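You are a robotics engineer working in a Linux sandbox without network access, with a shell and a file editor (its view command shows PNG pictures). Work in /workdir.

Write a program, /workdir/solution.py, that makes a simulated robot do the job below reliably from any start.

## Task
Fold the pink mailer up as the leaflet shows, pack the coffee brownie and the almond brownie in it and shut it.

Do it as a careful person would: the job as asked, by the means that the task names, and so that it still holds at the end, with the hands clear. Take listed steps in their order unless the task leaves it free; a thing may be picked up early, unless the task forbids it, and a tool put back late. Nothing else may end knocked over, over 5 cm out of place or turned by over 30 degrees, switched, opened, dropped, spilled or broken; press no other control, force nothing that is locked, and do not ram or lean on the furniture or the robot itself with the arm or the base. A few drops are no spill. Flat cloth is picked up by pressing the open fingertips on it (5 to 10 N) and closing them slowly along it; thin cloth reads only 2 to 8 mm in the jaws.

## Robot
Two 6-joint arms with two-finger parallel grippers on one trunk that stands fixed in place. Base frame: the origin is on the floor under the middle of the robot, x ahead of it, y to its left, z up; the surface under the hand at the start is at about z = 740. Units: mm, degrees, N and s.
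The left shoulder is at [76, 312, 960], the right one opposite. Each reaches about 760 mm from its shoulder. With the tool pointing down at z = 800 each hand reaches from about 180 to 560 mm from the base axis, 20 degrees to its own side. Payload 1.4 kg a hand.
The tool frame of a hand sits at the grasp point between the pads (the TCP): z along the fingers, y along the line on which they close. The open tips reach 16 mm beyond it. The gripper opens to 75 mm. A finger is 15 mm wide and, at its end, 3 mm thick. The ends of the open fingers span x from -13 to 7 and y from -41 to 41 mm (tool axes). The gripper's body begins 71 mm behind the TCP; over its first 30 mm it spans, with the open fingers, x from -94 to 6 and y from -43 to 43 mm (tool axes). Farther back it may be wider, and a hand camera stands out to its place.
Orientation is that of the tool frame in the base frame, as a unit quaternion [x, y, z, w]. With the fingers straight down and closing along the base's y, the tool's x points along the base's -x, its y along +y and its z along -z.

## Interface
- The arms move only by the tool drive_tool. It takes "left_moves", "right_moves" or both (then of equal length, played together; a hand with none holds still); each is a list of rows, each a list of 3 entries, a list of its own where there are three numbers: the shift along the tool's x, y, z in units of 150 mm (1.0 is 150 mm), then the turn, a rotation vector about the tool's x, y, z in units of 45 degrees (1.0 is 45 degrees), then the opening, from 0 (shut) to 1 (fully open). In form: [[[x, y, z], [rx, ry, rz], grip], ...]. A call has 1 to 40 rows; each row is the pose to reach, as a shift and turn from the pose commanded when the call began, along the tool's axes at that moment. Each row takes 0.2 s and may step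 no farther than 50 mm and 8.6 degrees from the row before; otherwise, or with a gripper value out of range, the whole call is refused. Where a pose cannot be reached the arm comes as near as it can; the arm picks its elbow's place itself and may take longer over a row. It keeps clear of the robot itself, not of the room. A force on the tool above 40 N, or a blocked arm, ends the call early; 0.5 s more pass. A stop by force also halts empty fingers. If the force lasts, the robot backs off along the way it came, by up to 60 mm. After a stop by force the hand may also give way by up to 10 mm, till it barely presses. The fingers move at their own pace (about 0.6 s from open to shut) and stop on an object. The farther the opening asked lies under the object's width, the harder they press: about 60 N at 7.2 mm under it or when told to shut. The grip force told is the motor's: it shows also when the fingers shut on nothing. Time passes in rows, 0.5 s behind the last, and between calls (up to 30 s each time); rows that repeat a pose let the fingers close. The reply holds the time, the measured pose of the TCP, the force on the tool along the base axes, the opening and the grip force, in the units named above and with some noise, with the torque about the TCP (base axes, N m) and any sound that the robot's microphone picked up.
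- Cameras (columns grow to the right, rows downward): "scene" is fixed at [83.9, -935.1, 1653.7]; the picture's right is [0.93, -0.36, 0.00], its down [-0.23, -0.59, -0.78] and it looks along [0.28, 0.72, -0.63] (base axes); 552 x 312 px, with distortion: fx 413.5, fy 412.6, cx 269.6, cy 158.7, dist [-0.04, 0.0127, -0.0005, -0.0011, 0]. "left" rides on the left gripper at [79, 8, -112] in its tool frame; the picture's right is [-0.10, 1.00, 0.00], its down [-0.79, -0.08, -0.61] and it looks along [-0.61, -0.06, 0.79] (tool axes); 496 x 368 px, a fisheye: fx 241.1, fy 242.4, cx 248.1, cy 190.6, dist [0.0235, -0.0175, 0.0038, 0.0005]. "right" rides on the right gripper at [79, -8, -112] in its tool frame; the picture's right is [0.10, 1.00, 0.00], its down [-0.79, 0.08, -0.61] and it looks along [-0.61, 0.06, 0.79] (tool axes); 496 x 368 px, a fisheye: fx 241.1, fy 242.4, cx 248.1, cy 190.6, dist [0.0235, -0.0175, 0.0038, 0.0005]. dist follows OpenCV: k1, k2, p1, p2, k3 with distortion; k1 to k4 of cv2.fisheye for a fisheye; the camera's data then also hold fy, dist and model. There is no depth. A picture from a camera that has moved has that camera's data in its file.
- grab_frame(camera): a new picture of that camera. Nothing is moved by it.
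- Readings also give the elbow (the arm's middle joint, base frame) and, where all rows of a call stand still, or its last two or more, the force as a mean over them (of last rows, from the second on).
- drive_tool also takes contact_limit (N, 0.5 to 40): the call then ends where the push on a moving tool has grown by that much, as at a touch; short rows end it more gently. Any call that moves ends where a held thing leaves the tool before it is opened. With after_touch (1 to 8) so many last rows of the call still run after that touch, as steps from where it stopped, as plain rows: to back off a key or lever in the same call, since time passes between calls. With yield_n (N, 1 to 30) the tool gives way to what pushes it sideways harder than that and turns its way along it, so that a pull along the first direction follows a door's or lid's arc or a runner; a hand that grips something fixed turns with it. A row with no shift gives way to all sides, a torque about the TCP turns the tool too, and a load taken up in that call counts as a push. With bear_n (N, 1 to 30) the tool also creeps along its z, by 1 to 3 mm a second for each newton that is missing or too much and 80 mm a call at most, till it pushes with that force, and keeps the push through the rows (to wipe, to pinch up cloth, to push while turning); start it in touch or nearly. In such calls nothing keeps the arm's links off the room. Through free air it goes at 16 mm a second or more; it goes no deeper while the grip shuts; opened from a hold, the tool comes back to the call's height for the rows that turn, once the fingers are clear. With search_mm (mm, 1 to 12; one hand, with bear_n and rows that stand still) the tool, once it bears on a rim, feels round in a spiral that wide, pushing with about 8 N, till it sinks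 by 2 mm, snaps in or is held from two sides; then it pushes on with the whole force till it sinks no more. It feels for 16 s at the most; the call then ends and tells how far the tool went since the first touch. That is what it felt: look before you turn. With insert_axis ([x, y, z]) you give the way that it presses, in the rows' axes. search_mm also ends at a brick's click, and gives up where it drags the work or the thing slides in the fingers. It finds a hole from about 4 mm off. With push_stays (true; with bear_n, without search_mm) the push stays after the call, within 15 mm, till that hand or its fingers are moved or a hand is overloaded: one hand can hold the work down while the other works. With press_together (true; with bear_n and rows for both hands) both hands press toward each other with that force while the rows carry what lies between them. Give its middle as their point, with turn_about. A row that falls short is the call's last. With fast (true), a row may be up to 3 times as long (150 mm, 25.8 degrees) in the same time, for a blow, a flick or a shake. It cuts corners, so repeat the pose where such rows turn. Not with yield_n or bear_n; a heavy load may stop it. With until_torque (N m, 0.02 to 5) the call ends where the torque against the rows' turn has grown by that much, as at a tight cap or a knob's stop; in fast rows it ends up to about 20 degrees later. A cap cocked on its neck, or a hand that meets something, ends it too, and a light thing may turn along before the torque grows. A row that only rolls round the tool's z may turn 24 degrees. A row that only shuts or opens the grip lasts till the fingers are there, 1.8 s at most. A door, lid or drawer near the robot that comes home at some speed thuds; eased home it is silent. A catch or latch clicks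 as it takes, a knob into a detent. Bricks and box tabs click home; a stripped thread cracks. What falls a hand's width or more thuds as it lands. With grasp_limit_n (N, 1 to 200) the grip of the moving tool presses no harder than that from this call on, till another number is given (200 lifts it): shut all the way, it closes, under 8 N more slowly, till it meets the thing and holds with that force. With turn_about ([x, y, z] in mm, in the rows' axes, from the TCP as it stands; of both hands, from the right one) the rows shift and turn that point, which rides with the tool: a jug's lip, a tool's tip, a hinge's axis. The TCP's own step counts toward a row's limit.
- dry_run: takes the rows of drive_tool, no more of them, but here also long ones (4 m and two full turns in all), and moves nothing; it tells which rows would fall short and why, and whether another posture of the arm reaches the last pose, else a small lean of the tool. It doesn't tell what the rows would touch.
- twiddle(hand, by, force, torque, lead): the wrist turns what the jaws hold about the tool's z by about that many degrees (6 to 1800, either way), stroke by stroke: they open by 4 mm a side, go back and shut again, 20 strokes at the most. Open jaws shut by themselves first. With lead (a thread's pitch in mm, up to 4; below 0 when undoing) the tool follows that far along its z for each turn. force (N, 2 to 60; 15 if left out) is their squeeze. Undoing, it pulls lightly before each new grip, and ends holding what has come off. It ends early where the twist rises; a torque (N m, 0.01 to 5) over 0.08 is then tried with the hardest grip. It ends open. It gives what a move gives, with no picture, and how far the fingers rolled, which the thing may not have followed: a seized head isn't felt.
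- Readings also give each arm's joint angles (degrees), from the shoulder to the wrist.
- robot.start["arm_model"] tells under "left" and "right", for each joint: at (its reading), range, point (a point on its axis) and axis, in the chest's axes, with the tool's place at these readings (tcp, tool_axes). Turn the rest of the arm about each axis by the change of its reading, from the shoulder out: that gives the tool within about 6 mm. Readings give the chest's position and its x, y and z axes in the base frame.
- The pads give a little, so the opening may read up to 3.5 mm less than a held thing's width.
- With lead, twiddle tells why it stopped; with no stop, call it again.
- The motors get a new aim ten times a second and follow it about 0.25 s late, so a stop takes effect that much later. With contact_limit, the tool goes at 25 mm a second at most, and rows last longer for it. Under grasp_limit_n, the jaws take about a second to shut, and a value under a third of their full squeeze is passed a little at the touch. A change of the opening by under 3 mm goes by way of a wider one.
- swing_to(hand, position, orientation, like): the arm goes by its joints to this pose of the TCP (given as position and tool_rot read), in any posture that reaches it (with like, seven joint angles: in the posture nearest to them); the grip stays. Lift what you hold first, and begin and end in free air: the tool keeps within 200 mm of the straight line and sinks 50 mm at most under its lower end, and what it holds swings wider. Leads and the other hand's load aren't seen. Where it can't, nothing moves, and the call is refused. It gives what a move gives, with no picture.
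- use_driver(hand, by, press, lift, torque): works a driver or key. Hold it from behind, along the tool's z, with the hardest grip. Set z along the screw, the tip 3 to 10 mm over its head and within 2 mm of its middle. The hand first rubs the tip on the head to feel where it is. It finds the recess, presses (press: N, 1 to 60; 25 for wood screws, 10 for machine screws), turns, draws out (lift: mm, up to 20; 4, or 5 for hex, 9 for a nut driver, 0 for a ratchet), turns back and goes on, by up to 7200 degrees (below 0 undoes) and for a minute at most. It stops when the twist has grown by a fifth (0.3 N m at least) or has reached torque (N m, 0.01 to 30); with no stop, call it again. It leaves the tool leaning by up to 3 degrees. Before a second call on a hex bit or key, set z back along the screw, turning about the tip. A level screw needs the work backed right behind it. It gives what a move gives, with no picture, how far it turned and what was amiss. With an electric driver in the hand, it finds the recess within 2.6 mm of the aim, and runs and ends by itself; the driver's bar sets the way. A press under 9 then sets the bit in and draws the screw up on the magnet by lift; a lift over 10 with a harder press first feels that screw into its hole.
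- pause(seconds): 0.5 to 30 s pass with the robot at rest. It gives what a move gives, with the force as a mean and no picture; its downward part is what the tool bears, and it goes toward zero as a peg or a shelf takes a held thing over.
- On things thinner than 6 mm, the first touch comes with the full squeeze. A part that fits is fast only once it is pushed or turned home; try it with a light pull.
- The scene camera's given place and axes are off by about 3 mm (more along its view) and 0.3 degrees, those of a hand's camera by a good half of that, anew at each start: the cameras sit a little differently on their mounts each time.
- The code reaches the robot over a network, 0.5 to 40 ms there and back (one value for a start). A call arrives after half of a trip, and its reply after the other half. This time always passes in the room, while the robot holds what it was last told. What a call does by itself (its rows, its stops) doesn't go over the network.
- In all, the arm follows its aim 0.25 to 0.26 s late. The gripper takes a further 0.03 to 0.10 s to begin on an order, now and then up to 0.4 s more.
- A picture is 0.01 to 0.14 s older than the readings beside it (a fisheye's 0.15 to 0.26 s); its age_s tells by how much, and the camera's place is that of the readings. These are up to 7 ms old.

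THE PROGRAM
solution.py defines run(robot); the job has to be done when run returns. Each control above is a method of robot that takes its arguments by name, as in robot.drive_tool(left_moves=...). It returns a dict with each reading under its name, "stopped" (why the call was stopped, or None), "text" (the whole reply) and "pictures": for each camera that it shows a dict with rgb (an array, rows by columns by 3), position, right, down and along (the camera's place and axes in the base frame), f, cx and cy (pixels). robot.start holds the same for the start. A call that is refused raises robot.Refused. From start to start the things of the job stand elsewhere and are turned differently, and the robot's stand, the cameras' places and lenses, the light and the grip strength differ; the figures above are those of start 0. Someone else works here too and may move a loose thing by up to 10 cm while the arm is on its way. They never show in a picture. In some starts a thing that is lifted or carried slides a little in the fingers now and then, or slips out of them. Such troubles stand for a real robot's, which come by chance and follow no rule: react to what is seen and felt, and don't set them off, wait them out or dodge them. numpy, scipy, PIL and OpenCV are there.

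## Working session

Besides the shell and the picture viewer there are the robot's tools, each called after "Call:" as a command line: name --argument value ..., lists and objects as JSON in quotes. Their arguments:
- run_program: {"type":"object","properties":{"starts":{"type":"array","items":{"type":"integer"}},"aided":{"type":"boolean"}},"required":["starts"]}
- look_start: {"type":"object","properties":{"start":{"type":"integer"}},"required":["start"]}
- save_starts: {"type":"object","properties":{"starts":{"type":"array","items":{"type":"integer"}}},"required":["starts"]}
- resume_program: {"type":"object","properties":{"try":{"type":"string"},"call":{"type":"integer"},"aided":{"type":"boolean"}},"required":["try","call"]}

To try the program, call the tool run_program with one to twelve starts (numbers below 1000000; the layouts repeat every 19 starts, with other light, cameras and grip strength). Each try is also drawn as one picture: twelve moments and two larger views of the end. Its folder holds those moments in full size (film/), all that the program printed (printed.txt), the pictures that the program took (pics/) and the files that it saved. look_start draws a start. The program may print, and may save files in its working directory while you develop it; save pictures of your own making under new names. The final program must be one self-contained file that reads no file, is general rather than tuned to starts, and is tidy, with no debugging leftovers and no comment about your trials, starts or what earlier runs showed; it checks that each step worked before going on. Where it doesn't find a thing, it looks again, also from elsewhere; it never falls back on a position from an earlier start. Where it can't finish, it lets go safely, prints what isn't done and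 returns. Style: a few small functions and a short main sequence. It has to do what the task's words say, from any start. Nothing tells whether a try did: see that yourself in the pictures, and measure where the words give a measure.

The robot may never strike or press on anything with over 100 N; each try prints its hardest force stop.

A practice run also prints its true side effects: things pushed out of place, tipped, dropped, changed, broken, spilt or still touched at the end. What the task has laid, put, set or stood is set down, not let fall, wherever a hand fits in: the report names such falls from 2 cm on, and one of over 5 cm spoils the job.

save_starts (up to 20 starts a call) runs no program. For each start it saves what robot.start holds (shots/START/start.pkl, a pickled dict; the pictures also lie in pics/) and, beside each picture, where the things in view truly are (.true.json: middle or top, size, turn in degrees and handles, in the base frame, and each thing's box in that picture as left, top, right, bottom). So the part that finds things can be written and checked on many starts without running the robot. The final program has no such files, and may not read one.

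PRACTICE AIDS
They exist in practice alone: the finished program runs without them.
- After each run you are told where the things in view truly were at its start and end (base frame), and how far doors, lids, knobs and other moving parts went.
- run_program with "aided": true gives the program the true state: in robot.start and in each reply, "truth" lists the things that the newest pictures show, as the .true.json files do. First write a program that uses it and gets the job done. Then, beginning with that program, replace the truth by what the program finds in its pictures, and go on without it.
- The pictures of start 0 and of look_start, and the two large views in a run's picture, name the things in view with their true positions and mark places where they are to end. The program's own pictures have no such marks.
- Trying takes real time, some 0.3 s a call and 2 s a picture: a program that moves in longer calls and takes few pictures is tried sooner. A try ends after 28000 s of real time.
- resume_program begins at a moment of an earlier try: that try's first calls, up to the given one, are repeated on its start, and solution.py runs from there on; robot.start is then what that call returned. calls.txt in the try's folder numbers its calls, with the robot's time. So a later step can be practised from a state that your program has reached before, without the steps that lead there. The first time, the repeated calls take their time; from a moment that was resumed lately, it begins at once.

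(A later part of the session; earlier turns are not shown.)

View /workdir/v/0_scene.png

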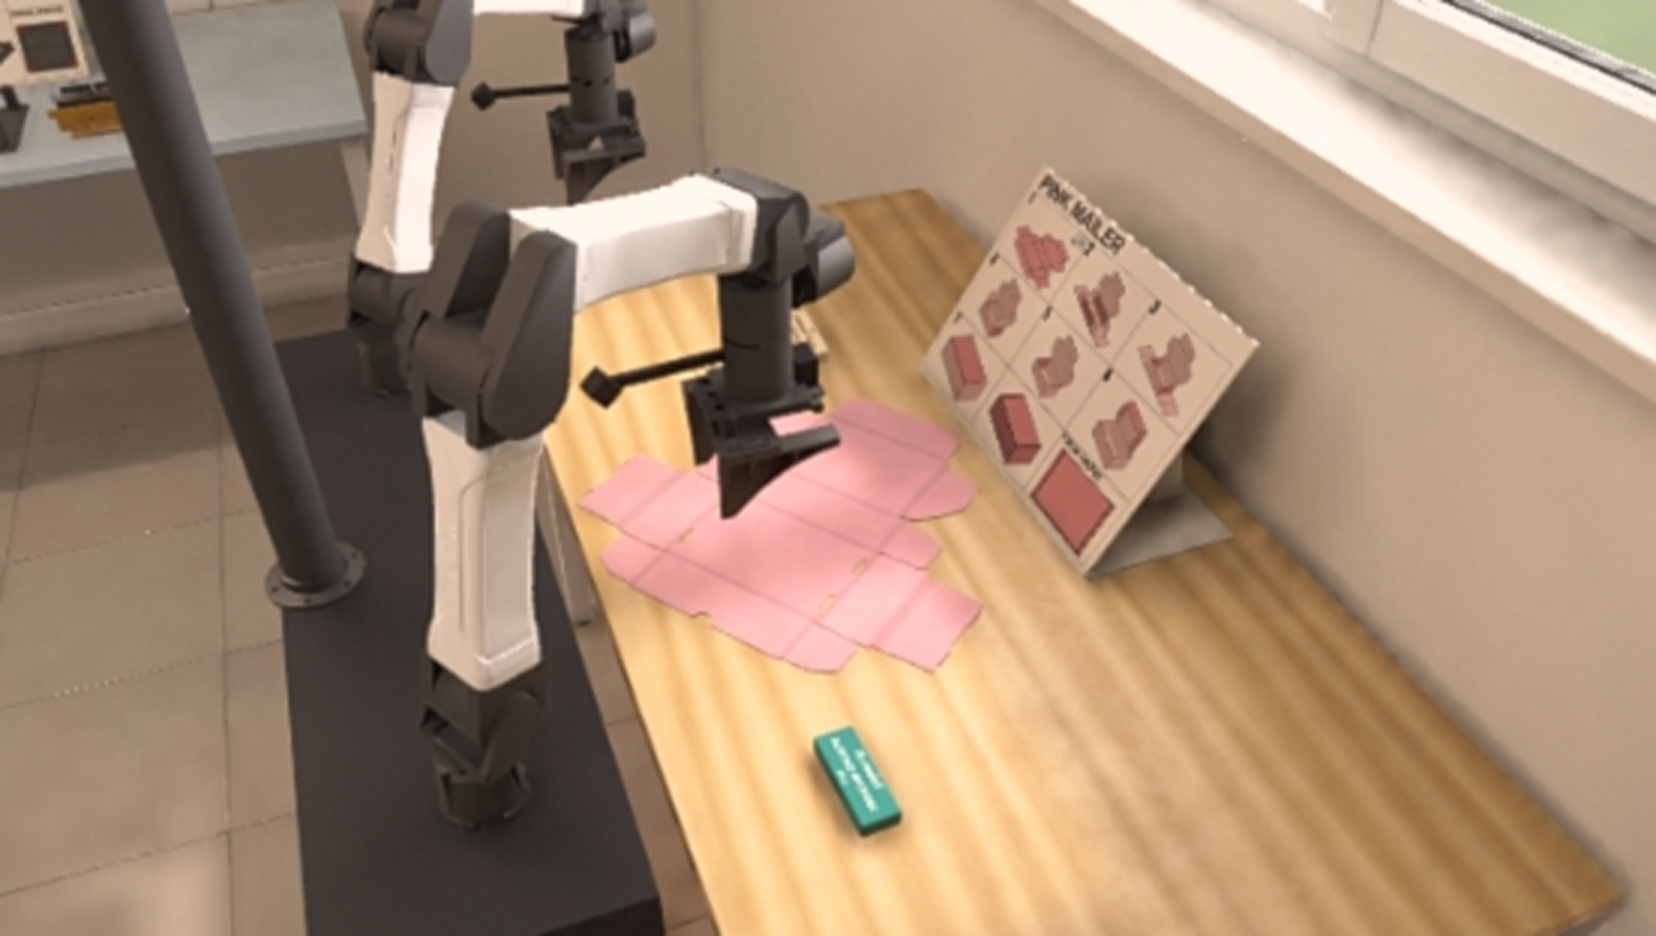

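View /workdir/v/0_right.png

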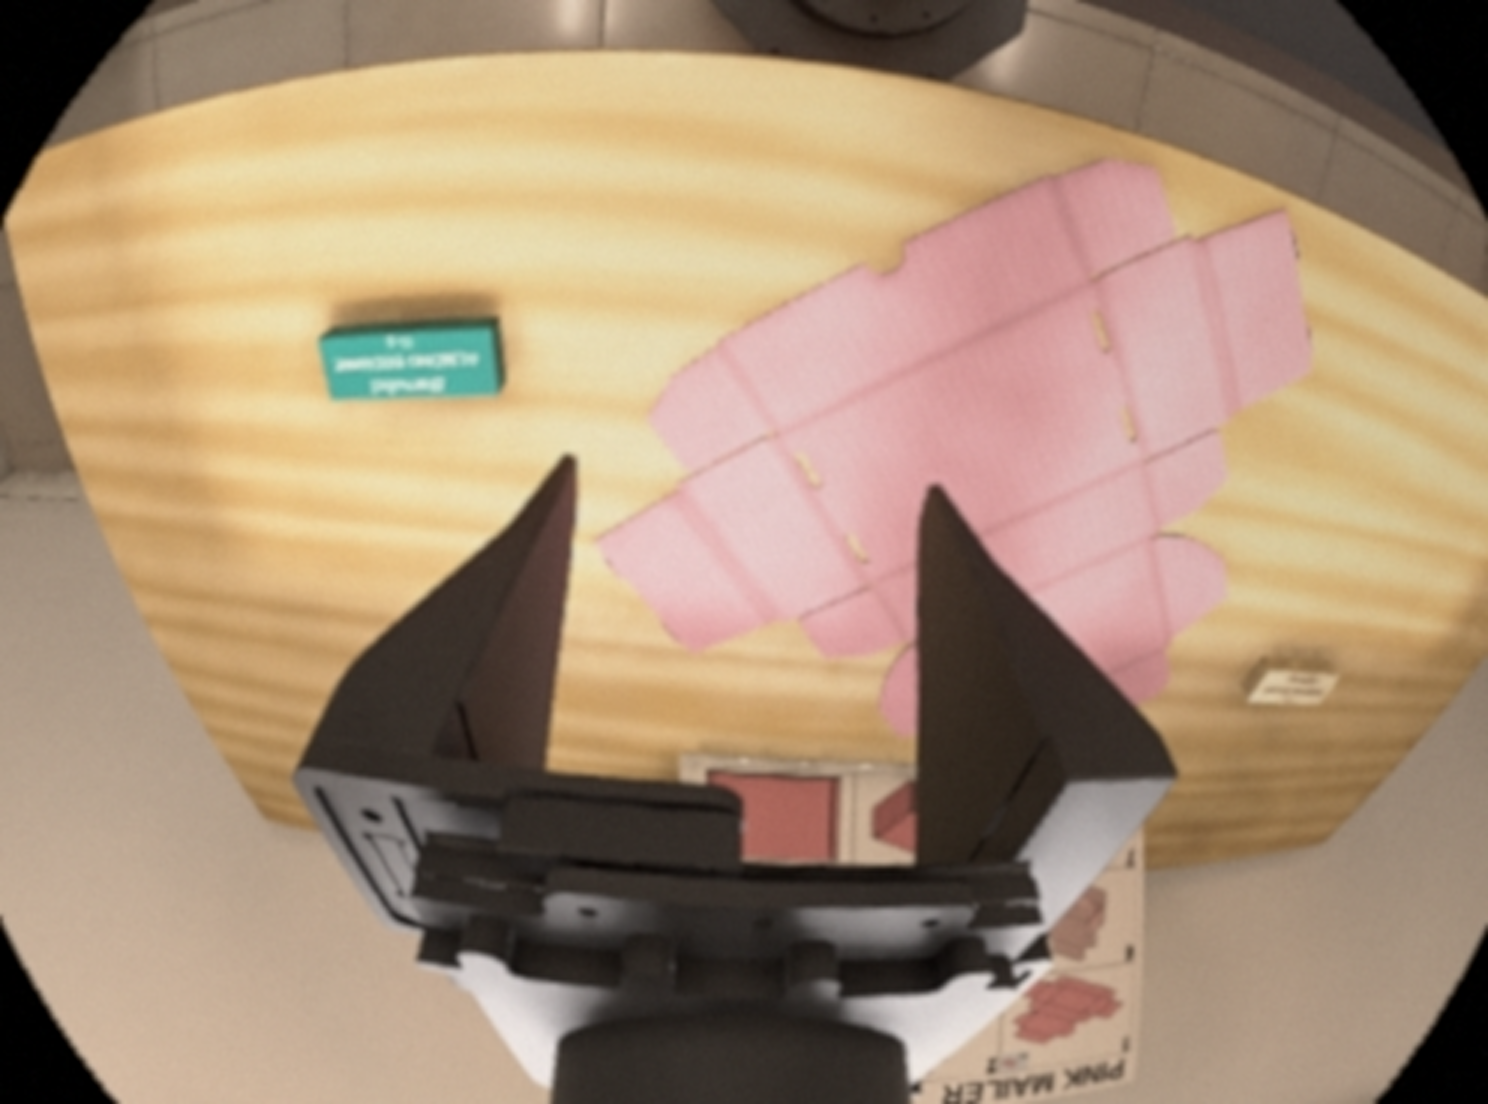

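View /workdir/v/all_scene.png

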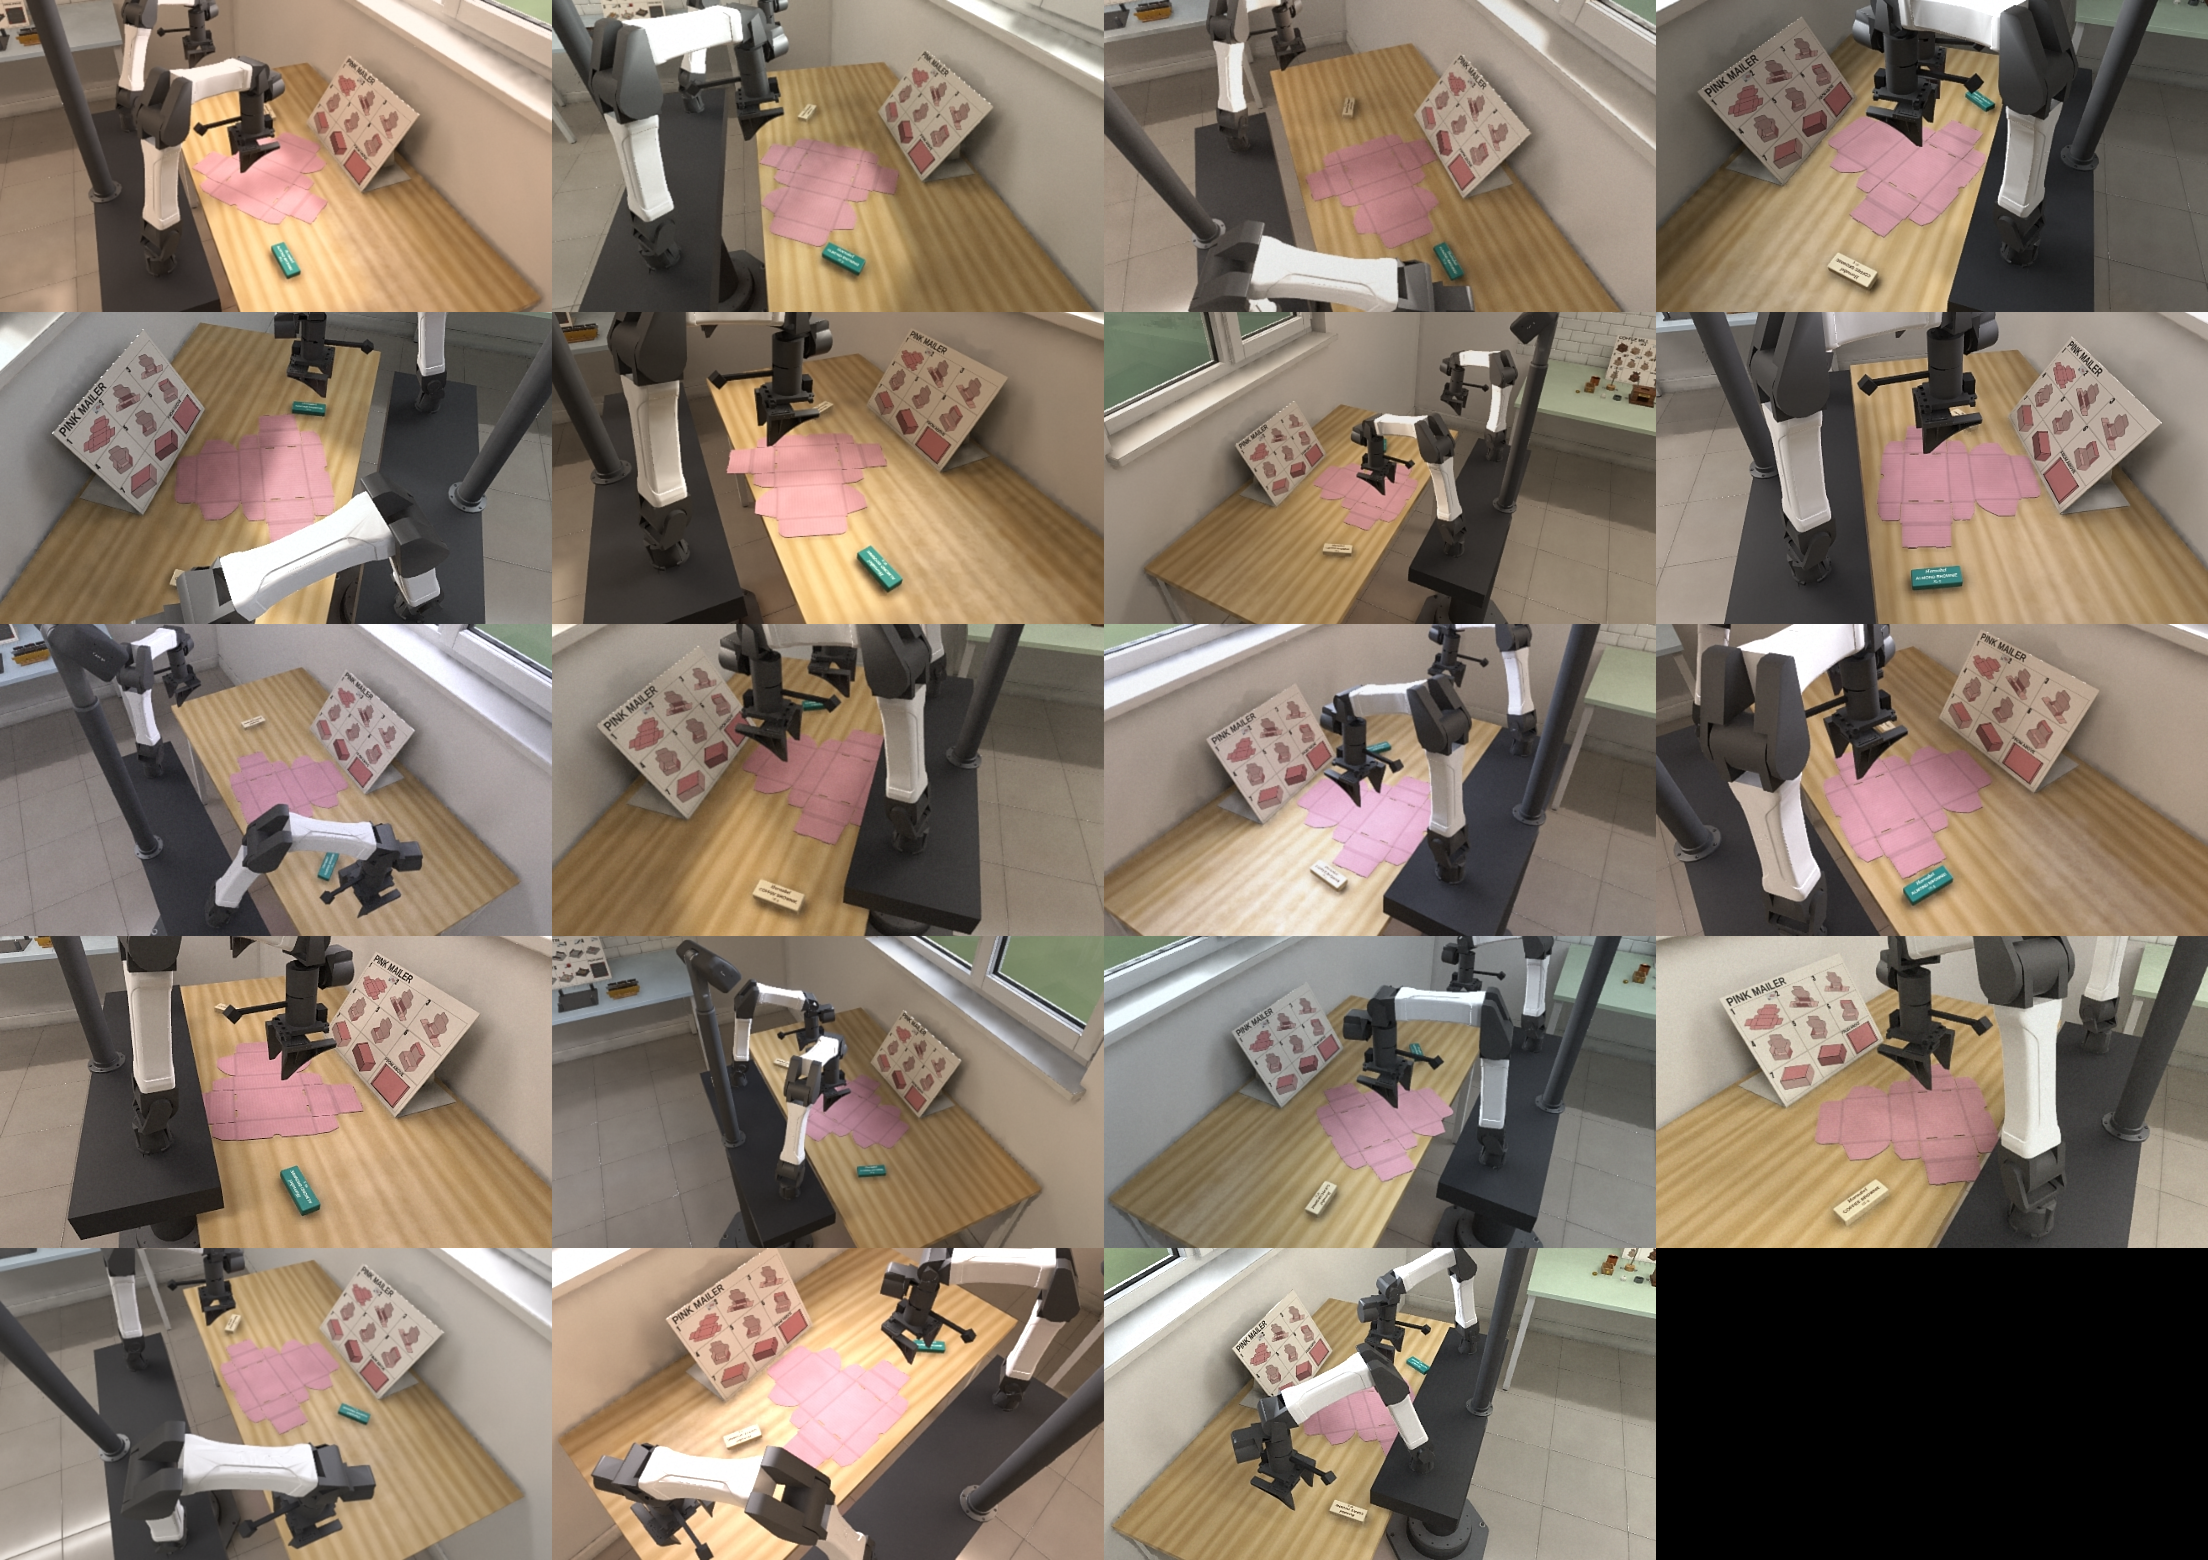

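```bash
cd /workdir; python3 -c "import mujoco; print(mujoco.__version__)"; python3 - <<'E'
import importlib.metadata as m
print([ (d.metadata['Name'],d.version) for d in m.distributions()])
E
python3 -c "
import json
for s in [6,17,9]:
  for c in ['scene','right','left']:
    for t in json.load(open(f'shots/{s}/pics/000_{c}.true.json'))['things']:
        if s==17 and c=='scene': print({k:v for k,v in t.items() if k!='box'})
names=set()
for s in range(19):
  for c in ['scene','right','left']:
    for t in json.load(open(f'shots/{s}/pics/000_{c}.true.json'))['things']: names.add(t['name'])
print(names)
"
python3 -c "
import cv2
im=cv2.imread('shots/15/pics/000_scene.png')[30:180,50:220]
cv2.imwrite('v/leaf.png',cv2.resize(im,None,fx=6,fy=6,interpolation=cv2.INTER_CUBIC))"
```

```text
3.10.0
[('opencv-python-headless', '4.12.0.88'), ('PyOpenGL', '3.1.10'), ('scipy', '1.16.1'), ('pillow', '12.3.0'), ('fsspec', '2024.12.0'), ('numpy', '2.3.5'), ('absl-py', '2.2.2'), ('glfw', '2.10.0'), ('mujoco', '3.10.0'), ('etils', '1.12.0'), ('typing_extensions', '4.15.0'), ('importlib_resources', '6.4.4'), ('zipp', '3.21.0')]
{'name': 'pink mailer', 'centre': [384.0, -31.0, 741.0], 'size': [196.0, 123.0, 3.0], 'yaw': -90.0, 'tilt': 0, 'foot_top_z': [740.0, 743.0]}
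{'name': 'coffee brownie', 'centre': [540.0, 257.0, 750.0], 'size': [105.0, 40.0, 20.0], 'yaw': 69.0, 'tilt': 0, 'foot_top_z': [740.0, 760.0]}
{'name': 'pink mailer inside', 'top': [388.0, -31.0, 743.0], 'size': [152.0, 96.0], 'yaw': -90.0}
{'name': 'almond brownie', 'centre': [364.0, -406.0, 750.0], 'size': [105.0, 40.0, 20.0], 'yaw': -140.0, 'tilt': 0, 'foot_top_z': [740.0, 760.0]}
{'name': 'pink mailer right front ear', 'centre': [293.0, -154.0, 741.0], 'handles': [[297.0, -176.0, 741.0]], 'moves': 'turns', 'axis': [-1.0, -0.01, 0.0], 'pivot': [291.0, -127.0, 741.0], 'now': -0.0, 'shut_open': [90.0, 0.0]}
{'name': 'pink mailer right outer wall', 'centre': [385.0, -161.0, 741.0], 'moves': 'turns', 'axis': [-1.0, -0.01, 0.0], 'pivot': [384.0, -130.0, 741.0], 'now': 0.0, 'shut_open': [90.0, 0.0]}
{'name': 'pink mailer right wall top', 'centre': [385.0, -196.0, 741.0], 'moves': 'turns', 'axis': [-1.0, -0.01, 0.0], 'pivot': [385.0, -193.0, 741.0], 'now': 0.0, 'shut_open': [90.0, 0.0]}
{'name': 'pink mailer right inner wall', 'centre': [385.0, -231.0, 741.0], 'handles': [[385.0, -254.0, 741.0]], 'moves': 'turns', 'axis': [-1.0, -0.01, 0.0], 'pivot': [385.0, -200.0, 741.0], 'now': 0.0, 'shut_open': [90.0, 0.0]}
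{'name': 'pink mailer front wall', 'centre': [291.0, -32.0, 741.0], 'moves': 'turns', 'axis': [-0.01, 1.0, 0.0], 'pivot': [322.0, -32.0, 741.0], 'now': 0.0, 'shut_open': [90.0, 0.0]}
{'name': 'pink mailer right back ear', 'centre': [476.0, -153.0, 741.0], 'handles': [[472.0, -175.0, 741.0]], 'moves': 'turns', 'axis': [-1.0, -0.01, 0.0], 'pivot': [478.0, -126.0, 741.0], 'now': 0.0, 'shut_open': [90.0, 0.0]}
{'name': 'pink mailer back wall', 'centre': [477.0, -31.0, 741.0], 'moves': 'turns', 'axis': [0.01, -1.0, 0.0], 'pivot': [445.0, -31.0, 741.0], 'now': -0.0, 'shut_open': [90.0, 0.0]}
{'name': 'pink mailer left front ear', 'centre': [291.0, 90.0, 741.0], 'handles': [[295.0, 112.0, 741.0]], 'moves': 'turns', 'axis': [1.0, 0.01, 0.0], 'pivot': [289.0, 63.0, 741.0], 'now': -0.0, 'shut_open': [90.0, 0.0]}
{'name': 'pink mailer left outer wall', 'centre': [383.0, 99.0, 741.0], 'moves': 'turns', 'axis': [1.0, 0.01, 0.0], 'pivot': [383.0, 67.0, 741.0], 'now': 0.0, 'shut_open': [90.0, 0.0]}
{'name': 'pink mailer right lid wing', 'centre': [570.0, -141.0, 741.0], 'handles': [[583.0, -163.0, 741.0]], 'moves': 'turns', 'axis': [-1.0, -0.01, 0.0], 'pivot': [567.0, -117.0, 741.0], 'now': 0.0, 'shut_open': [90.0, 0.0]}
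{'name': 'pink mailer left inner wall', 'centre': [382.0, 168.0, 741.0], 'handles': [[382.0, 191.0, 741.0]], 'moves': 'turns', 'axis': [1.0, 0.01, 0.0], 'pivot': [383.0, 137.0, 741.0], 'now': 0.0, 'shut_open': [90.0, 0.0]}
{'name': 'pink mailer lid', 'centre': [568.0, -30.0, 741.0], 'moves': 'turns', 'axis': [0.01, -1.0, 0.0], 'pivot': [508.0, -31.0, 741.0], 'now': -0.0, 'shut_open': [90.0, 0.0]}
{'pink mailer right outer wall', 'pink mailer left outer wall', 'pink mailer front wall', 'pink mailer right lid wing', 'pink mailer right front ear', 'pink mailer right wall top', 'pink mailer lid', 'pink mailer', 'pink mailer inside', 'coffee brownie', 'pink mailer left front ear', 'pink mailer left wall top', 'pink mailer right back ear', 'almond brownie', 'pink mailer back wall', 'pink mailer left back ear', 'pink mailer tuck flap', 'pink mailer left inner wall', 'pink mailer right inner wall', 'pink mailer left lid wing'}
```

View /workdir/v/leaf.png

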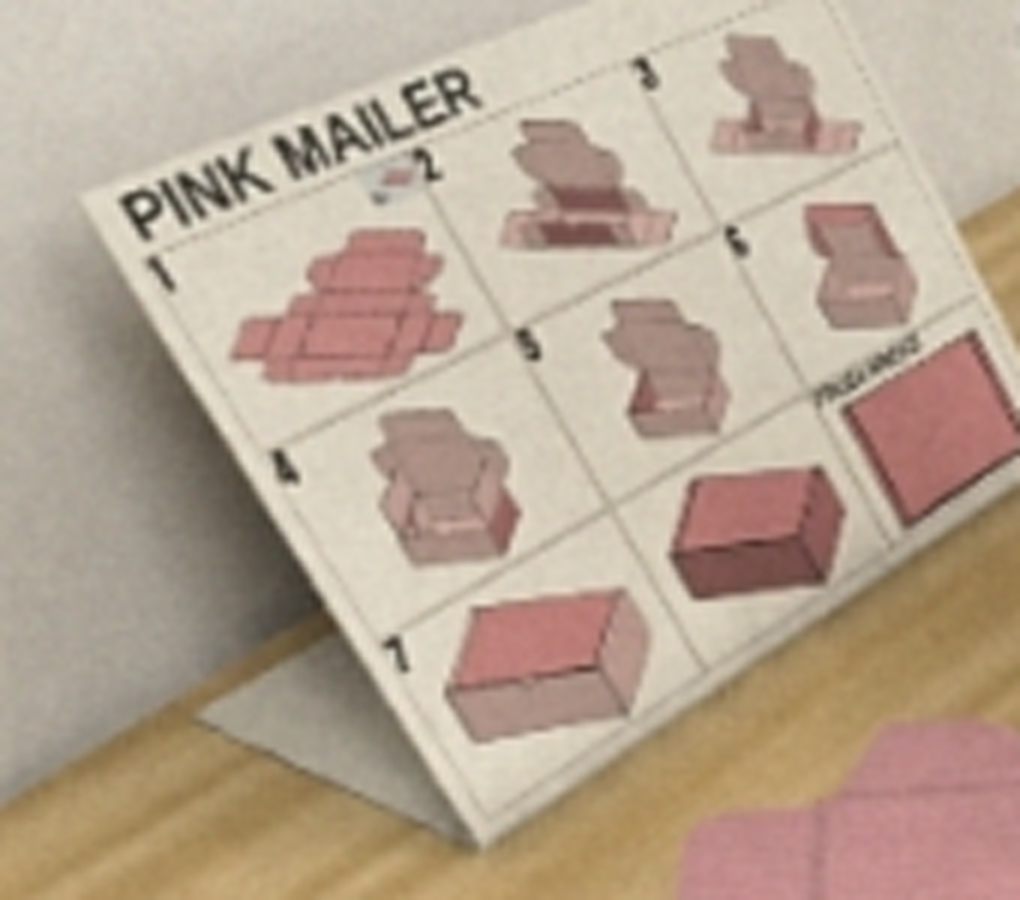

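```bash
cd /workdir; cat > geo_truth.py <<'E'
import json,numpy as np,collections
acc=collections.defaultdict(list)
for s in range(19):
    T={}
    for c in ['scene','right','left']:
        for t in json.load(open(f'shots/{s}/pics/000_{c}.true.json'))['things']: T[t['name']]=t
    m=T['pink mailer']; c=np.array(m['centre']); 
    y=np.radians(m['yaw'])
    if 'pink mailer right inner wall' in T and 'pink mailer left inner wall' in T:
        d=np.array(T['pink mailer right inner wall']['handles'][0])-np.array(T['pink mailer left inner wall']['handles'][0]); y=np.arctan2(d[1],d[0])
    R=np.array([[np.cos(y),-np.sin(y),0],[np.sin(y),np.cos(y),0],[0,0,1]])
    for n,t in T.items():
        if 'pivot' in t:
            acc[n].append(np.r_[(np.array(t['centre'])-c)@R,(np.array(t['pivot'])-c)@R,np.array(t['axis'])@R,(np.array(t.get('handles',[t['centre']])[0])-c)@R,t['shut_open']])
for n,v in sorted(acc.items()):
    v=np.array(v); m=v.mean(0).round(1); print(n[12:],len(v),'c',m[:2],'piv',m[3:5],'ax',m[6:8],'h',m[9:11],m[12:],'sd',v.std(0).max().round(2))
E
python3 geo_truth.py
python3 - <<'E'
import pickle,numpy as np
for s in [0,5]:
    d=pickle.load(open(f'/workdir/shots/{s}/start.pkl','rb'))
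    print(d['arm_model']['right']); print(d['right_joint angles'])
E
```

```text
back wall 17 c [ 0.1 93.1] piv [ 0.  61.4] ax [ 1. -0.] h [ 0.1 93.1] [90.  0.] sd 0.52
front wall 17 c [ -0.  -92.8] piv [  0.  -61.7] ax [-1.  0.] h [ -0.  -92.8] [90.  0.] sd 0.53
left back ear 13 c [-122.2   91.8] piv [-94.6  93.6] ax [0. 1.] h [-144.1   87.8] [90.  0.] sd 0.51
left front ear 13 c [-122.3  -91.8] piv [-94.9 -94. ] ax [-0.  1.] h [-144.2  -87.8] [90.  0.] sd 0.6
left inner wall 11 c [-199.1   -0. ] piv [-1.679e+02 -1.000e-01] ax [0. 1.] h [-222.5   -0. ] [90.  0.] sd 0.6
left lid wing 8 c [-110.3  185.2] piv [-86.8 182.6] ax [0. 1.] h [-132.7  198.2] [90.  0.] sd 0.78
left outer wall 17 c [-130.    0.] piv [-98.3  -0. ] ax [0. 1.] h [-130.    0.] [90.  0.] sd 0.57
left wall top 14 c [-1.648e+02  1.000e-01] piv [-161.4    0. ] ax [0. 1.] h [-1.648e+02  1.000e-01] [90.  0.] sd 0.54
lid 12 c [  0.3 184.6] piv [1.000e-01 1.245e+02] ax [ 1. -0.] h [  0.3 184.6] [90.  0.] sd 0.64
right back ear 14 c [122.6  91.5] piv [95.  93.6] ax [-0. -1.] h [144.5  87.5] [90.  0.] sd 0.64
right front ear 17 c [122.4 -91.8] piv [ 94.8 -93.9] ax [-0. -1.] h [144.3 -88.1] [90.  0.] sd 0.61
right inner wall 15 c [199.2  -0.2] piv [168.2  -0. ] ax [ 0. -1.] h [222.3  -0.3] [90.  0.] sd 0.84
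right lid wing 9 c [110.4 185.3] piv [ 87. 183.] ax [ 0. -1.] h [133.  198.2] [90.  0.] sd 0.72
right outer wall 17 c [ 1.302e+02 -1.000e-01] piv [98.3 -0.2] ax [-0. -1.] h [ 1.302e+02 -1.000e-01] [90.  0.] sd 0.52
right wall top 15 c [164.9  -0.2] piv [161.5  -0.2] ax [ 0. -1.] h [164.9  -0.2] [90.  0.] sd 0.63
tuck flap 5 c [  0.5 272.2] piv [  0.5 244.1] ax [ 1. -0.] h [  0.3 292.2] [90.  0.] sd 1.01
{'at': [29.23, 12.65, 0.0, 90.0, 77.42, 89.46, 28.85], 'range': [[-148.0, 173.0], [-88.0, 118.0], [0.0, 0.0], [2.0, 175.0], [-88.0, 88.0], [2.0, 178.0], [-118.0, 118.0]], 'point': [[60.0, -300.0, -40.9], [77.4, -290.2, 0.0], [77.4, -290.2, 0.0], [127.9, -262.0, 257.6], [347.9, -138.8, 262.5], [382.4, -119.6, 188.5], [347.7, -138.6, 153.2]], 'axis': [[0.0, 0.0, 1.0], [-0.4884, 0.8726, 0.0], [0.0, 0.0, 0.0], [-0.4884, 0.8726, 0.0], [-0.4884, 0.8726, 0.0], [-0.8726, -0.4884, 0.0011], [-0.0056, 0.0076, -1.0]], 'slides': [False, False, False, False, False, False, False], 'tcp': [303.0, -137.9, 22.5], 'tool_axes': [[-1.0, -0.0068, 0.0055], [-0.0067, 0.9999, 0.0077], [-0.0056, 0.0076, -1.0]]}
[29.2, 12.6, 0.0, 90.0, 77.4, 89.5, 28.8]
{'at': [27.32, 9.03, 0.0, 93.25, 77.53, 89.35, 26.89], 'range': [[-148.0, 173.0], [-88.0, 118.0], [0.0, 0.0], [2.0, 175.0], [-88.0, 88.0], [2.0, 178.0], [-118.0, 118.0]], 'point': [[60.0, -300.0, -40.9], [77.8, -290.8, 0.0], [77.8, -290.8, 0.0], [114.6, -271.8, 260.7], [338.6, -156.0, 267.2], [373.9, -137.8, 193.4], [338.7, -155.5, 157.9]], 'axis': [[0.0, 0.0, 1.0], [-0.459, 0.8884, 0.0], [0.0, 0.0, 0.0], [-0.459, 0.8884, 0.0], [-0.459, 0.8884, 0.0], [-0.8884, -0.459, -0.0033], [-0.0023, 0.0116, -0.9999]], 'slides': [False, False, False, False, False, False, False], 'tcp': [294.4, -154.4, 27.0], 'tool_axes': [[-1.0, -0.0076, 0.0022], [-0.0076, 0.9999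, 0.0116], [-0.0023, 0.0116, -0.9999]]}
[27.3, 9.0, 0.0, 93.3, 77.5, 89.3, 26.9]
```

```bash
cd /workdir; mkdir -p dev; cat > solution.py <<'E'
import numpy as np, time
from scipy.spatial.transform import Rotation as Rot
def show(tag, r):
    print('==',tag, [k for k in r.keys()], list(r.get('pictures',{}).keys()))
    print(r['text'])
def run(robot):
    print([a for a in dir(robot) if not a.startswith('_')])
    print(robot.start.get('truth'))
    t=time.time()
    r=robot.dry_run(right_moves=[[[0,0,0.3],[0,0,0],1.0],[[0,0,3],[0,0,0],1.0]]); show('dry',r)
    r=robot.drive_tool(right_moves=[[[0,0,0],[0,0,0],1.0]]*3); show('still',r); print(time.time()-t)
    r=robot.drive_tool(right_moves=[[[0,0,0.1*i],[0,0,0],1.0] for i in range(1,6)]); show('down75',r); print(time.time()-t)
    print(r.get('truth'))
    r=robot.pause(seconds=1); show('pause',r); print(time.time()-t)
    r=robot.grab_frame(camera='right'); show('grab',r); print(time.time()-t)
    print(r.get('truth'))
    r=robot.swing_to(hand='right',position=[384,-31,900],orientation=[0,1,0,0]); show('swing',r)
    r=robot.grab_frame(camera='right')
    r=robot.drive_tool(right_moves=[[[0,0,0],[0,0,0],0.0]]*3); show('shut',r)
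    r=robot.grab_frame(camera='right')
    r=robot.grab_frame(camera='scene')
    r=robot.drive_tool(right_moves=[[[0,0,0.1*i],[0,0,0],0.0] for i in range(1,8)]); show('down105',r)
    r=robot.drive_tool(right_moves=[[[0,0,0.03*i],[0,0,0],0.0] for i in range(1,14)],contact_limit=8); show('touch',r)
    r=robot.dry_run(right_moves=[[[0,0,-0.3],[0,0,0],0.0]]); show('dry',r)
    r=robot.grab_frame(camera='right')
    r=robot.grab_frame(camera='scene')
    r=robot.drive_tool(right_moves=[[[0,0,-0.1*i],[0,0,0],0.0] for i in range(1,8)]); show('up105',r)
E
```

```text
(no output)
```

Call:
run_program --starts '[17]' --aided true

```text
start 17: the program ran to its end; ended at 14 s after 16 calls; force stops 0; side effects: none; picture: runs/002_start17/film.png
truly, at the start (base frame, mm): pink mailer middle [384.0, -31.0, 741.0], turned -90.0 degrees; coffee brownie middle [540.0, 257.0, 750.0], turned 69.0 degrees; pink mailer inside top [388.0, -31.0, 743.0], turned -90.0 degrees; almond brownie middle [364.0, -406.0, 750.0], turned -140.0 degrees; pink mailer right front ear middle [293.0, -154.0, 741.0], turned to -0.0 degrees (shut 90.0, open 0.0); pink mailer right outer wall middle [385.0, -161.0, 741.0], turned to 0.0 degrees (shut 90.0, open 0.0); pink mailer right wall top middle [385.0, -196.0, 741.0], turned to 0.0 degrees (shut 90.0, open 0.0); pink mailer right inner wall middle [385.0, -231.0, 741.0], turned to 0.0 degrees (shut 90.0, open 0.0); pink mailer front wall middle [291.0, -32.0, 741.0], turned to 0.0 degrees (shut 90.0, open 0.0); pink mailer right back ear middle [476.0, -153.0, 741.0], turned to 0.0 degrees (shut 90.0, open 0.0); pink mailer back wall middle [477.0, -31.0, 741.0], turned to -0.0 degrees (shut 90.0, open 0.0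); pink mailer left front ear middle [291.0, 90.0, 741.0], turned to -0.0 degrees (shut 90.0, open 0.0); pink mailer left outer wall middle [383.0, 99.0, 741.0], turned to 0.0 degrees (shut 90.0, open 0.0); pink mailer right lid wing middle [570.0, -141.0, 741.0], turned to 0.0 degrees (shut 90.0, open 0.0); pink mailer left inner wall middle [382.0, 168.0, 741.0], turned to 0.0 degrees (shut 90.0, open 0.0); pink mailer lid middle [568.0, -30.0, 741.0], turned to -0.0 degrees (shut 90.0, open 0.0)
truly, at the end (base frame, mm): pink mailer middle [384.0, -32.0, 742.0], turned -90.0 degrees; coffee brownie middle [540.0, 257.0, 750.0], turned 69.0 degrees; pink mailer inside top [388.0, -32.0, 743.0], turned -90.0 degrees; almond brownie middle [364.0, -406.0, 750.0], turned -140.0 degrees; pink mailer front wall middle [291.0, -32.0, 742.0], turned to 0.0 degrees (shut 90.0, open 0.0); pink mailer back wall middle [477.0, -31.0, 741.0], turned to -0.0 degrees (shut 90.0, open 0.0); pink mailer left outer wall middle [383.0, 98.0, 742.0], turned to 0.0 degrees (shut 90.0, open 0.0); pink mailer right outer wall middle [384.0, -162.0, 742.0], turned to 0.0 degrees (shut 90.0, open 0.0); pink mailer left front ear middle [291.0, 90.0, 742.0], turned to 0.0 degrees (shut 90.0, open 0.0); pink mailer left back ear middle [474.0, 92.0, 742.0], turned to 0.0 degrees (shut 90.0, open 0.0); pink mailer right front ear middle [293.0, -155.0, 742.0], turned to 0.0 degrees (shut 90.0, open 0.0); pink mailer right back ear middle [476.0, -153.0, 742.0], turned to 0.0 degrees (shut 90.0, open 0.0); pink mailer left wall top middle [382.0, 133.0, 742.0], turned to -0.0 degrees (shut 90.0, open 0.0); pink mailer right wall top middle [385.0, -196.0, 742.0], turned to -0.0 degrees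 (shut 90.0, open 0.0); pink mailer lid middle [568.0, -30.0, 742.0], turned to 0.0 degrees (shut 90.0, open 0.0); pink mailer left inner wall middle [382.0, 168.0, 742.0], turned to -0.0 degrees (shut 90.0, open 0.0)
truly, parts that move: pink mailer right front ear turns from 90 (shut) to 0 (open) degrees: -0 at the start, -0 to -0 on the way, 0 at the end; pink mailer right outer wall turns from 90 (shut) to 0 (open) degrees: 0 at the start, 0 to 0 on the way, 0 at the end; pink mailer right wall top turns from 90 (shut) to 0 (open) degrees: 0 at the start, 0 to 0 on the way, -0 at the end; pink mailer right inner wall turns from 90 (shut) to 0 (open) degrees: 0 at the start, 0 to 0 on the way, 0 at the end; pink mailer front wall turns from 90 (shut) to 0 (open) degrees: 0 at the start, 0 to 0 on the way, 0 at the end; pink mailer right back ear turns from 90 (shut) to 0 (open) degrees: 0 at the start, 0 to 0 on the way, 0 at the end; pink mailer back wall turns from 90 (shut) to 0 (open) degrees: -0 at the start, -0 to -0 on the way, -0 at the end; pink mailer left front ear turns from 90 (shut) to 0 (open) degrees: -0 at the start, -0 to -0 on the way, 0 at the end
stopped', 'text', 't', 'left_position', 'left_tool_rot', 'left_contact_force', 'left_moment', 'left_finger_gap', 'left_grasp_force', 'left_joint angles', 'left_elbow', 'right_position', 'right_tool_rot', 'right_contact_force', 'right_moment', 'right_finger_gap', 'right_grasp_force', 'right_joint angles', 'right_elbow', "right joints allow a turn about the tool's z of", 'chest position', 'chest axes', 'truth', 'pictures'] []
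t: 12.4
left_position: [347.1, 489.6, 951.7]
left_tool_rot: [-0.007, 1.0, 0.009, 0.003]
left_contact_force: [-0.1, 0.2, 0.7]
left_moment: [-0.02, -0.01, -0.02]
left_finger_gap: 75.0
left_grasp_force: 0.2
left_joint angles: [-29.6, 23.8, 0.0, 82.1, 73.4, 90.7, -28.8]
left_elbow: [169.9, 362.0, 1200.9]
right_position: [387.5, -26.9, 758.7]
right_tool_rot: [-0.005, 1.0, 0.01, 0.007]
right_contact_force: [-1.0, -0.9, 6.5]
right_moment: [-0.08, 0.06, 0.02]
right_finger_gap: 0.0
right_grasp_force: 45.7
right_joint angles: [36.2, 53.6, 0.0, 77.8, 47.3, 89.6, 35.7]
right_elbow: [247.9, -163.1, 1117.0]
right joints allow a turn about the tool's z of: [80.0, -160.0]
chest position: [-0.2, -0.1, 959.9]
chest axes: [[1.0, 0.0, 0.0001], [0.0, 1.0, 0.0], [-0.0001, 0.0, 1.0]]
== dry ['stopped', 'text', 'every row is in reach', 'truth', 'pictures'] []
every row is in reach
== up105 ['stopped', 'text', 't', 'left_position', 'left_tool_rot', 'left_contact_force', 'left_moment', 'left_finger_gap', 'left_grasp_force', 'left_joint angles', 'left_elbow', 'right_position', 'right_tool_rot', 'right_contact_force', 'right_moment', 'right_finger_gap', 'right_grasp_force', 'right_joint angles', 'right_elbow', "right joints allow a turn about the tool's z of", 'chest position', 'chest axes', 'truth', 'pictures'] []
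t: 14.4
left_position: [347.1, 489.6, 951.7]
left_tool_rot: [-0.007, 1.0, 0.009, 0.003]
left_contact_force: [-0.4, 0.2, 0.8]
left_moment: [-0.01, 0.0, 0.0]
left_finger_gap: 75.0
left_grasp_force: 0.0
left_joint angles: [-29.6, 23.8, 0.0, 82.1, 73.4, 90.7, -28.8]
left_elbow: [169.9, 362.0, 1200.9]
right_position: [380.7, -32.2, 827.8]
right_tool_rot: [-0.005, 1.0, -0.003, -0.01]
right_contact_force: [-0.4, -0.1, -1.1]
right_moment: [0.1, -0.04, 0.03]
right_finger_gap: 0.0
right_grasp_force: 45.4
right_joint angles: [36.2, 47.6, 0.0, 72.4, 61.1, 89.6, 35.6]
right_elbow: [233.9, -173.0, 1137.9]
right joints allow a turn about the tool's z of: [80.0, -160.0]
chest position: [-0.1, -0.1, 959.9]
chest axes: [[1.0, 0.0, 0.0], [0.0, 1.0, 0.0], [0.0, 0.0, 1.0]]
```

```bash
cd /workdir; ls runs runs/002_start17 runs/002_start17/*/; cat runs/002_start17/calls.txt; grep -v -E "^left_|^chest|elbow|^\[\{" runs/002_start17/printed.txt | cut -c1-200 | head -150
```

```text
runs:
002_start17

runs/002_start17:
calls.txt
film
film.png
pics
printed.txt
solution.py

runs/002_start17/film/:
00_0s.png
01_0s.png
02_6s.png
03_6s.png
04_7s.png
05_7s.png
06_12s.png
07_12s.png
08_12s.png
09_12s.png
10_14s.png
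11_14s.png

runs/002_start17/pics/:
000_left.json
000_left.png
000_right.json
000_right.png
000_scene.json
000_scene.png
005_right.json
005_right.png
008_right.json
008_right.png
010_right.json
010_right.png
011_scene.json
011_scene.png
016_right.json
016_right.png
017_scene.json
017_scene.png
1 0.0 s dry_run
2 1.2 s drive_tool
3 2.7 s drive_tool
4 4.3 s pause
5 4.3 s grab_frame
6 5.6 s swing_to
7 5.6 s grab_frame
8 7.2 s drive_tool
9 7.2 s grab_frame
10 7.3 s grab_frame
11 9.2 s drive_tool
12 12.4 s drive_tool
13 12.4 s dry_run
14 12.4 s grab_frame
15 12.5 s grab_frame
16 14.4 s drive_tool
['Refused', 'start']
== dry ['stopped', 'text', 'every row is in reach', 'truth', 'pictures'] []
every row is in reach
t: 1.2
right_position: [287.7, -168.8, 990.4]
right_tool_rot: [-0.003, 1.0, 0.004, -0.002]
right_contact_force: [0.3, 0.2, 1.1]
right_mean force: [-0.08, -0.05, 0.28]
right_moment: [0.01, 0.0, 0.01]
right_finger_gap: 75.0
right_grasp_force: 0.1
right_joint angles: [25.5, 6.5, 0.0, 95.4, 78.1, 89.5, 25.2]
right joints allow a turn about the tool's z of: [90.0, -150.0]
1.1636197566986084
t: 2.7
right_position: [285.5, -168.9, 921.8]
right_tool_rot: [-0.003, 1.0, 0.005, -0.003]
right_contact_force: [-0.4, -0.2, 2.0]
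right_moment: [-0.05, 0.03, 0.02]
right_finger_gap: 75.0
right_grasp_force: 0.0
right_joint angles: [25.7, 7.6, 0.0, 109.8, 62.6, 89.5, 25.3]
right joints allow a turn about the tool's z of: [90.0, -150.0]
2.3900794982910156
t: 4.3
right_position: [288.3, -167.8, 921.2]
right_tool_rot: [-0.003, 1.0, 0.007, 0.003]
right_contact_force: [0.0, -0.1, 2.3]
right_mean force: [0.44, -0.14, 1.93]
right_moment: [-0.03, 0.05, -0.03]
right_finger_gap: 75.0
right_grasp_force: 0.0
right_joint angles: [25.7, 7.6, 0.0, 109.9, 61.8, 89.5, 25.3]
3.3719449043273926
== grab ['stopped', 'text', 'taken', 'truth', 'pictures'] ['right']
taken
4.574052095413208
t: 5.6
right_position: [385.0, -29.4, 902.1]
right_tool_rot: [-0.008, 1.0, 0.011, 0.006]
right_contact_force: [-6.7, -4.6, -1.7]
right_moment: [0.06, 0.02, 0.03]
right_finger_gap: 75.0
right_grasp_force: 0.0
right_joint angles: [36.1, 43.2, 0.0, 62.8, 72.7, 89.4, 35.2]
t: 7.2
right_position: [382.6, -30.5, 903.7]
right_tool_rot: [-0.006, 1.0, 0.006, 0.003]
right_contact_force: [-4.0, -4.3, -1.4]
right_mean force: [-4.78, -3.68, -1.12]
right_moment: [0.05, -0.01, 0.04]
right_finger_gap: 0.0
right_grasp_force: 45.5
right_joint angles: [36.2, 43.2, 0.0, 62.5, 73.7, 89.6, 35.5]
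right joints allow a turn about the tool's z of: [80.0, -160.0]
t: 9.2
right_position: [383.9, -29.6, 805.8]
right_tool_rot: [-0.005, 1.0, 0.006, 0.003]
right_contact_force: [-0.4, -0.2, 1.4]
right_moment: [-0.04, 0.09, 0.02]
right_finger_gap: 0.0
right_grasp_force: 45.7
right_joint angles: [36.2, 48.6, 0.0, 75.6, 55.1, 89.6, 35.6]
right joints allow a turn about the tool's z of: [80.0, -160.0]
t: 12.4
right_position: [387.5, -26.9, 758.7]
right_tool_rot: [-0.005, 1.0, 0.01, 0.007]
right_contact_force: [-1.0, -0.9, 6.5]
right_moment: [-0.08, 0.06, 0.02]
right_finger_gap: 0.0
right_grasp_force: 45.7
right_joint angles: [36.2, 53.6, 0.0, 77.8, 47.3, 89.6, 35.7]
right joints allow a turn about the tool's z of: [80.0, -160.0]
== dry ['stopped', 'text', 'every row is in reach', 'truth', 'pictures'] []
every row is in reach
t: 14.4
right_position: [380.7, -32.2, 827.8]
right_tool_rot: [-0.005, 1.0, -0.003, -0.01]
right_contact_force: [-0.4, -0.1, -1.1]
right_moment: [0.1, -0.04, 0.03]
right_finger_gap: 0.0
right_grasp_force: 45.4
right_joint angles: [36.2, 47.6, 0.0, 72.4, 61.1, 89.6, 35.6]
right joints allow a turn about the tool's z of: [80.0, -160.0]
```

View /workdir/runs/002_start17/film.png

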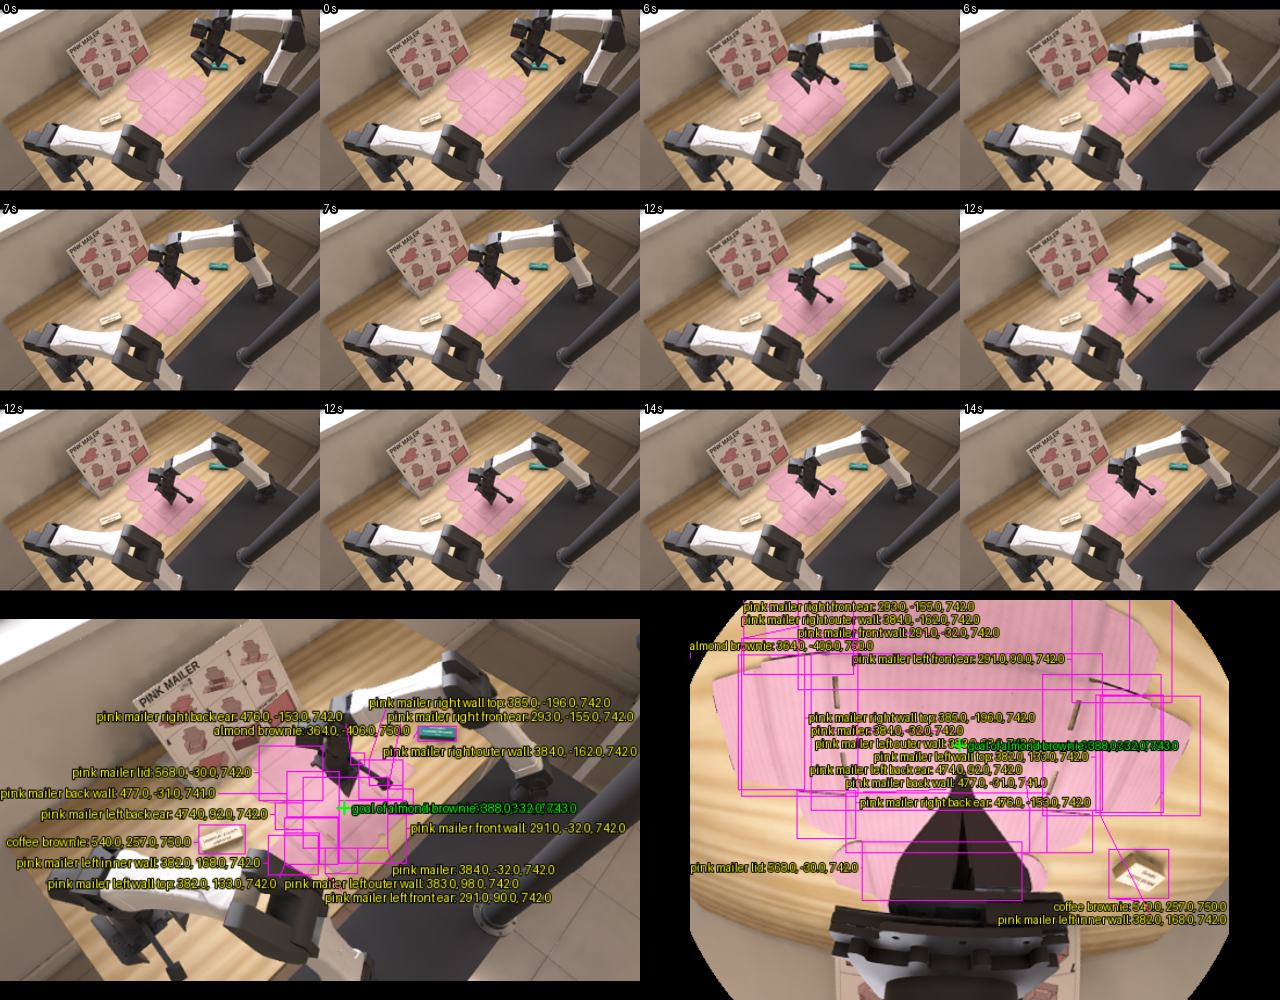

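```bash
cd /workdir; cat > dev/mont.py <<'E'
#!/usr/bin/env python3
"""mont.py out scale cols files..."""
import sys,cv2,numpy as np,os
def mont(files,scale=1,cols=2,out='/workdir/v/m.png',crop=None):
    ims=[]
    for f in files:
        im=cv2.imread(f) if isinstance(f,str) else f
        if crop: im=im[crop[1]:crop[3],crop[0]:crop[2]]
        im=cv2.resize(im,None,fx=scale,fy=scale,interpolation=cv2.INTER_CUBIC if scale>1 else cv2.INTER_AREA)
        if isinstance(f,str): cv2.putText(im,os.path.basename(f)[:-4],(3,14),0,0.5,(0,255,255),1)
        ims.append(im)
    h=max(i.shape[0] for i in ims); w=max(i.shape[1] for i in ims)
    rows=(len(ims)+cols-1)//cols
    M=np.zeros((rows*h,cols*w,3),np.uint8)
    for k,i in enumerate(ims): M[k//cols*h:k//cols*h+i.shape[0],k%cols*w:k%cols*w+i.shape[1]]=i
    cv2.imwrite(out,M)
if __name__=='__main__':
    mont(sys.argv[3:],float(sys.argv[1]),int(sys.argv[2]))
E
python3 dev/mont.py 1.6 2 runs/002_start17/pics/{008_right,016_right}.png
```

```text
(no output)
```

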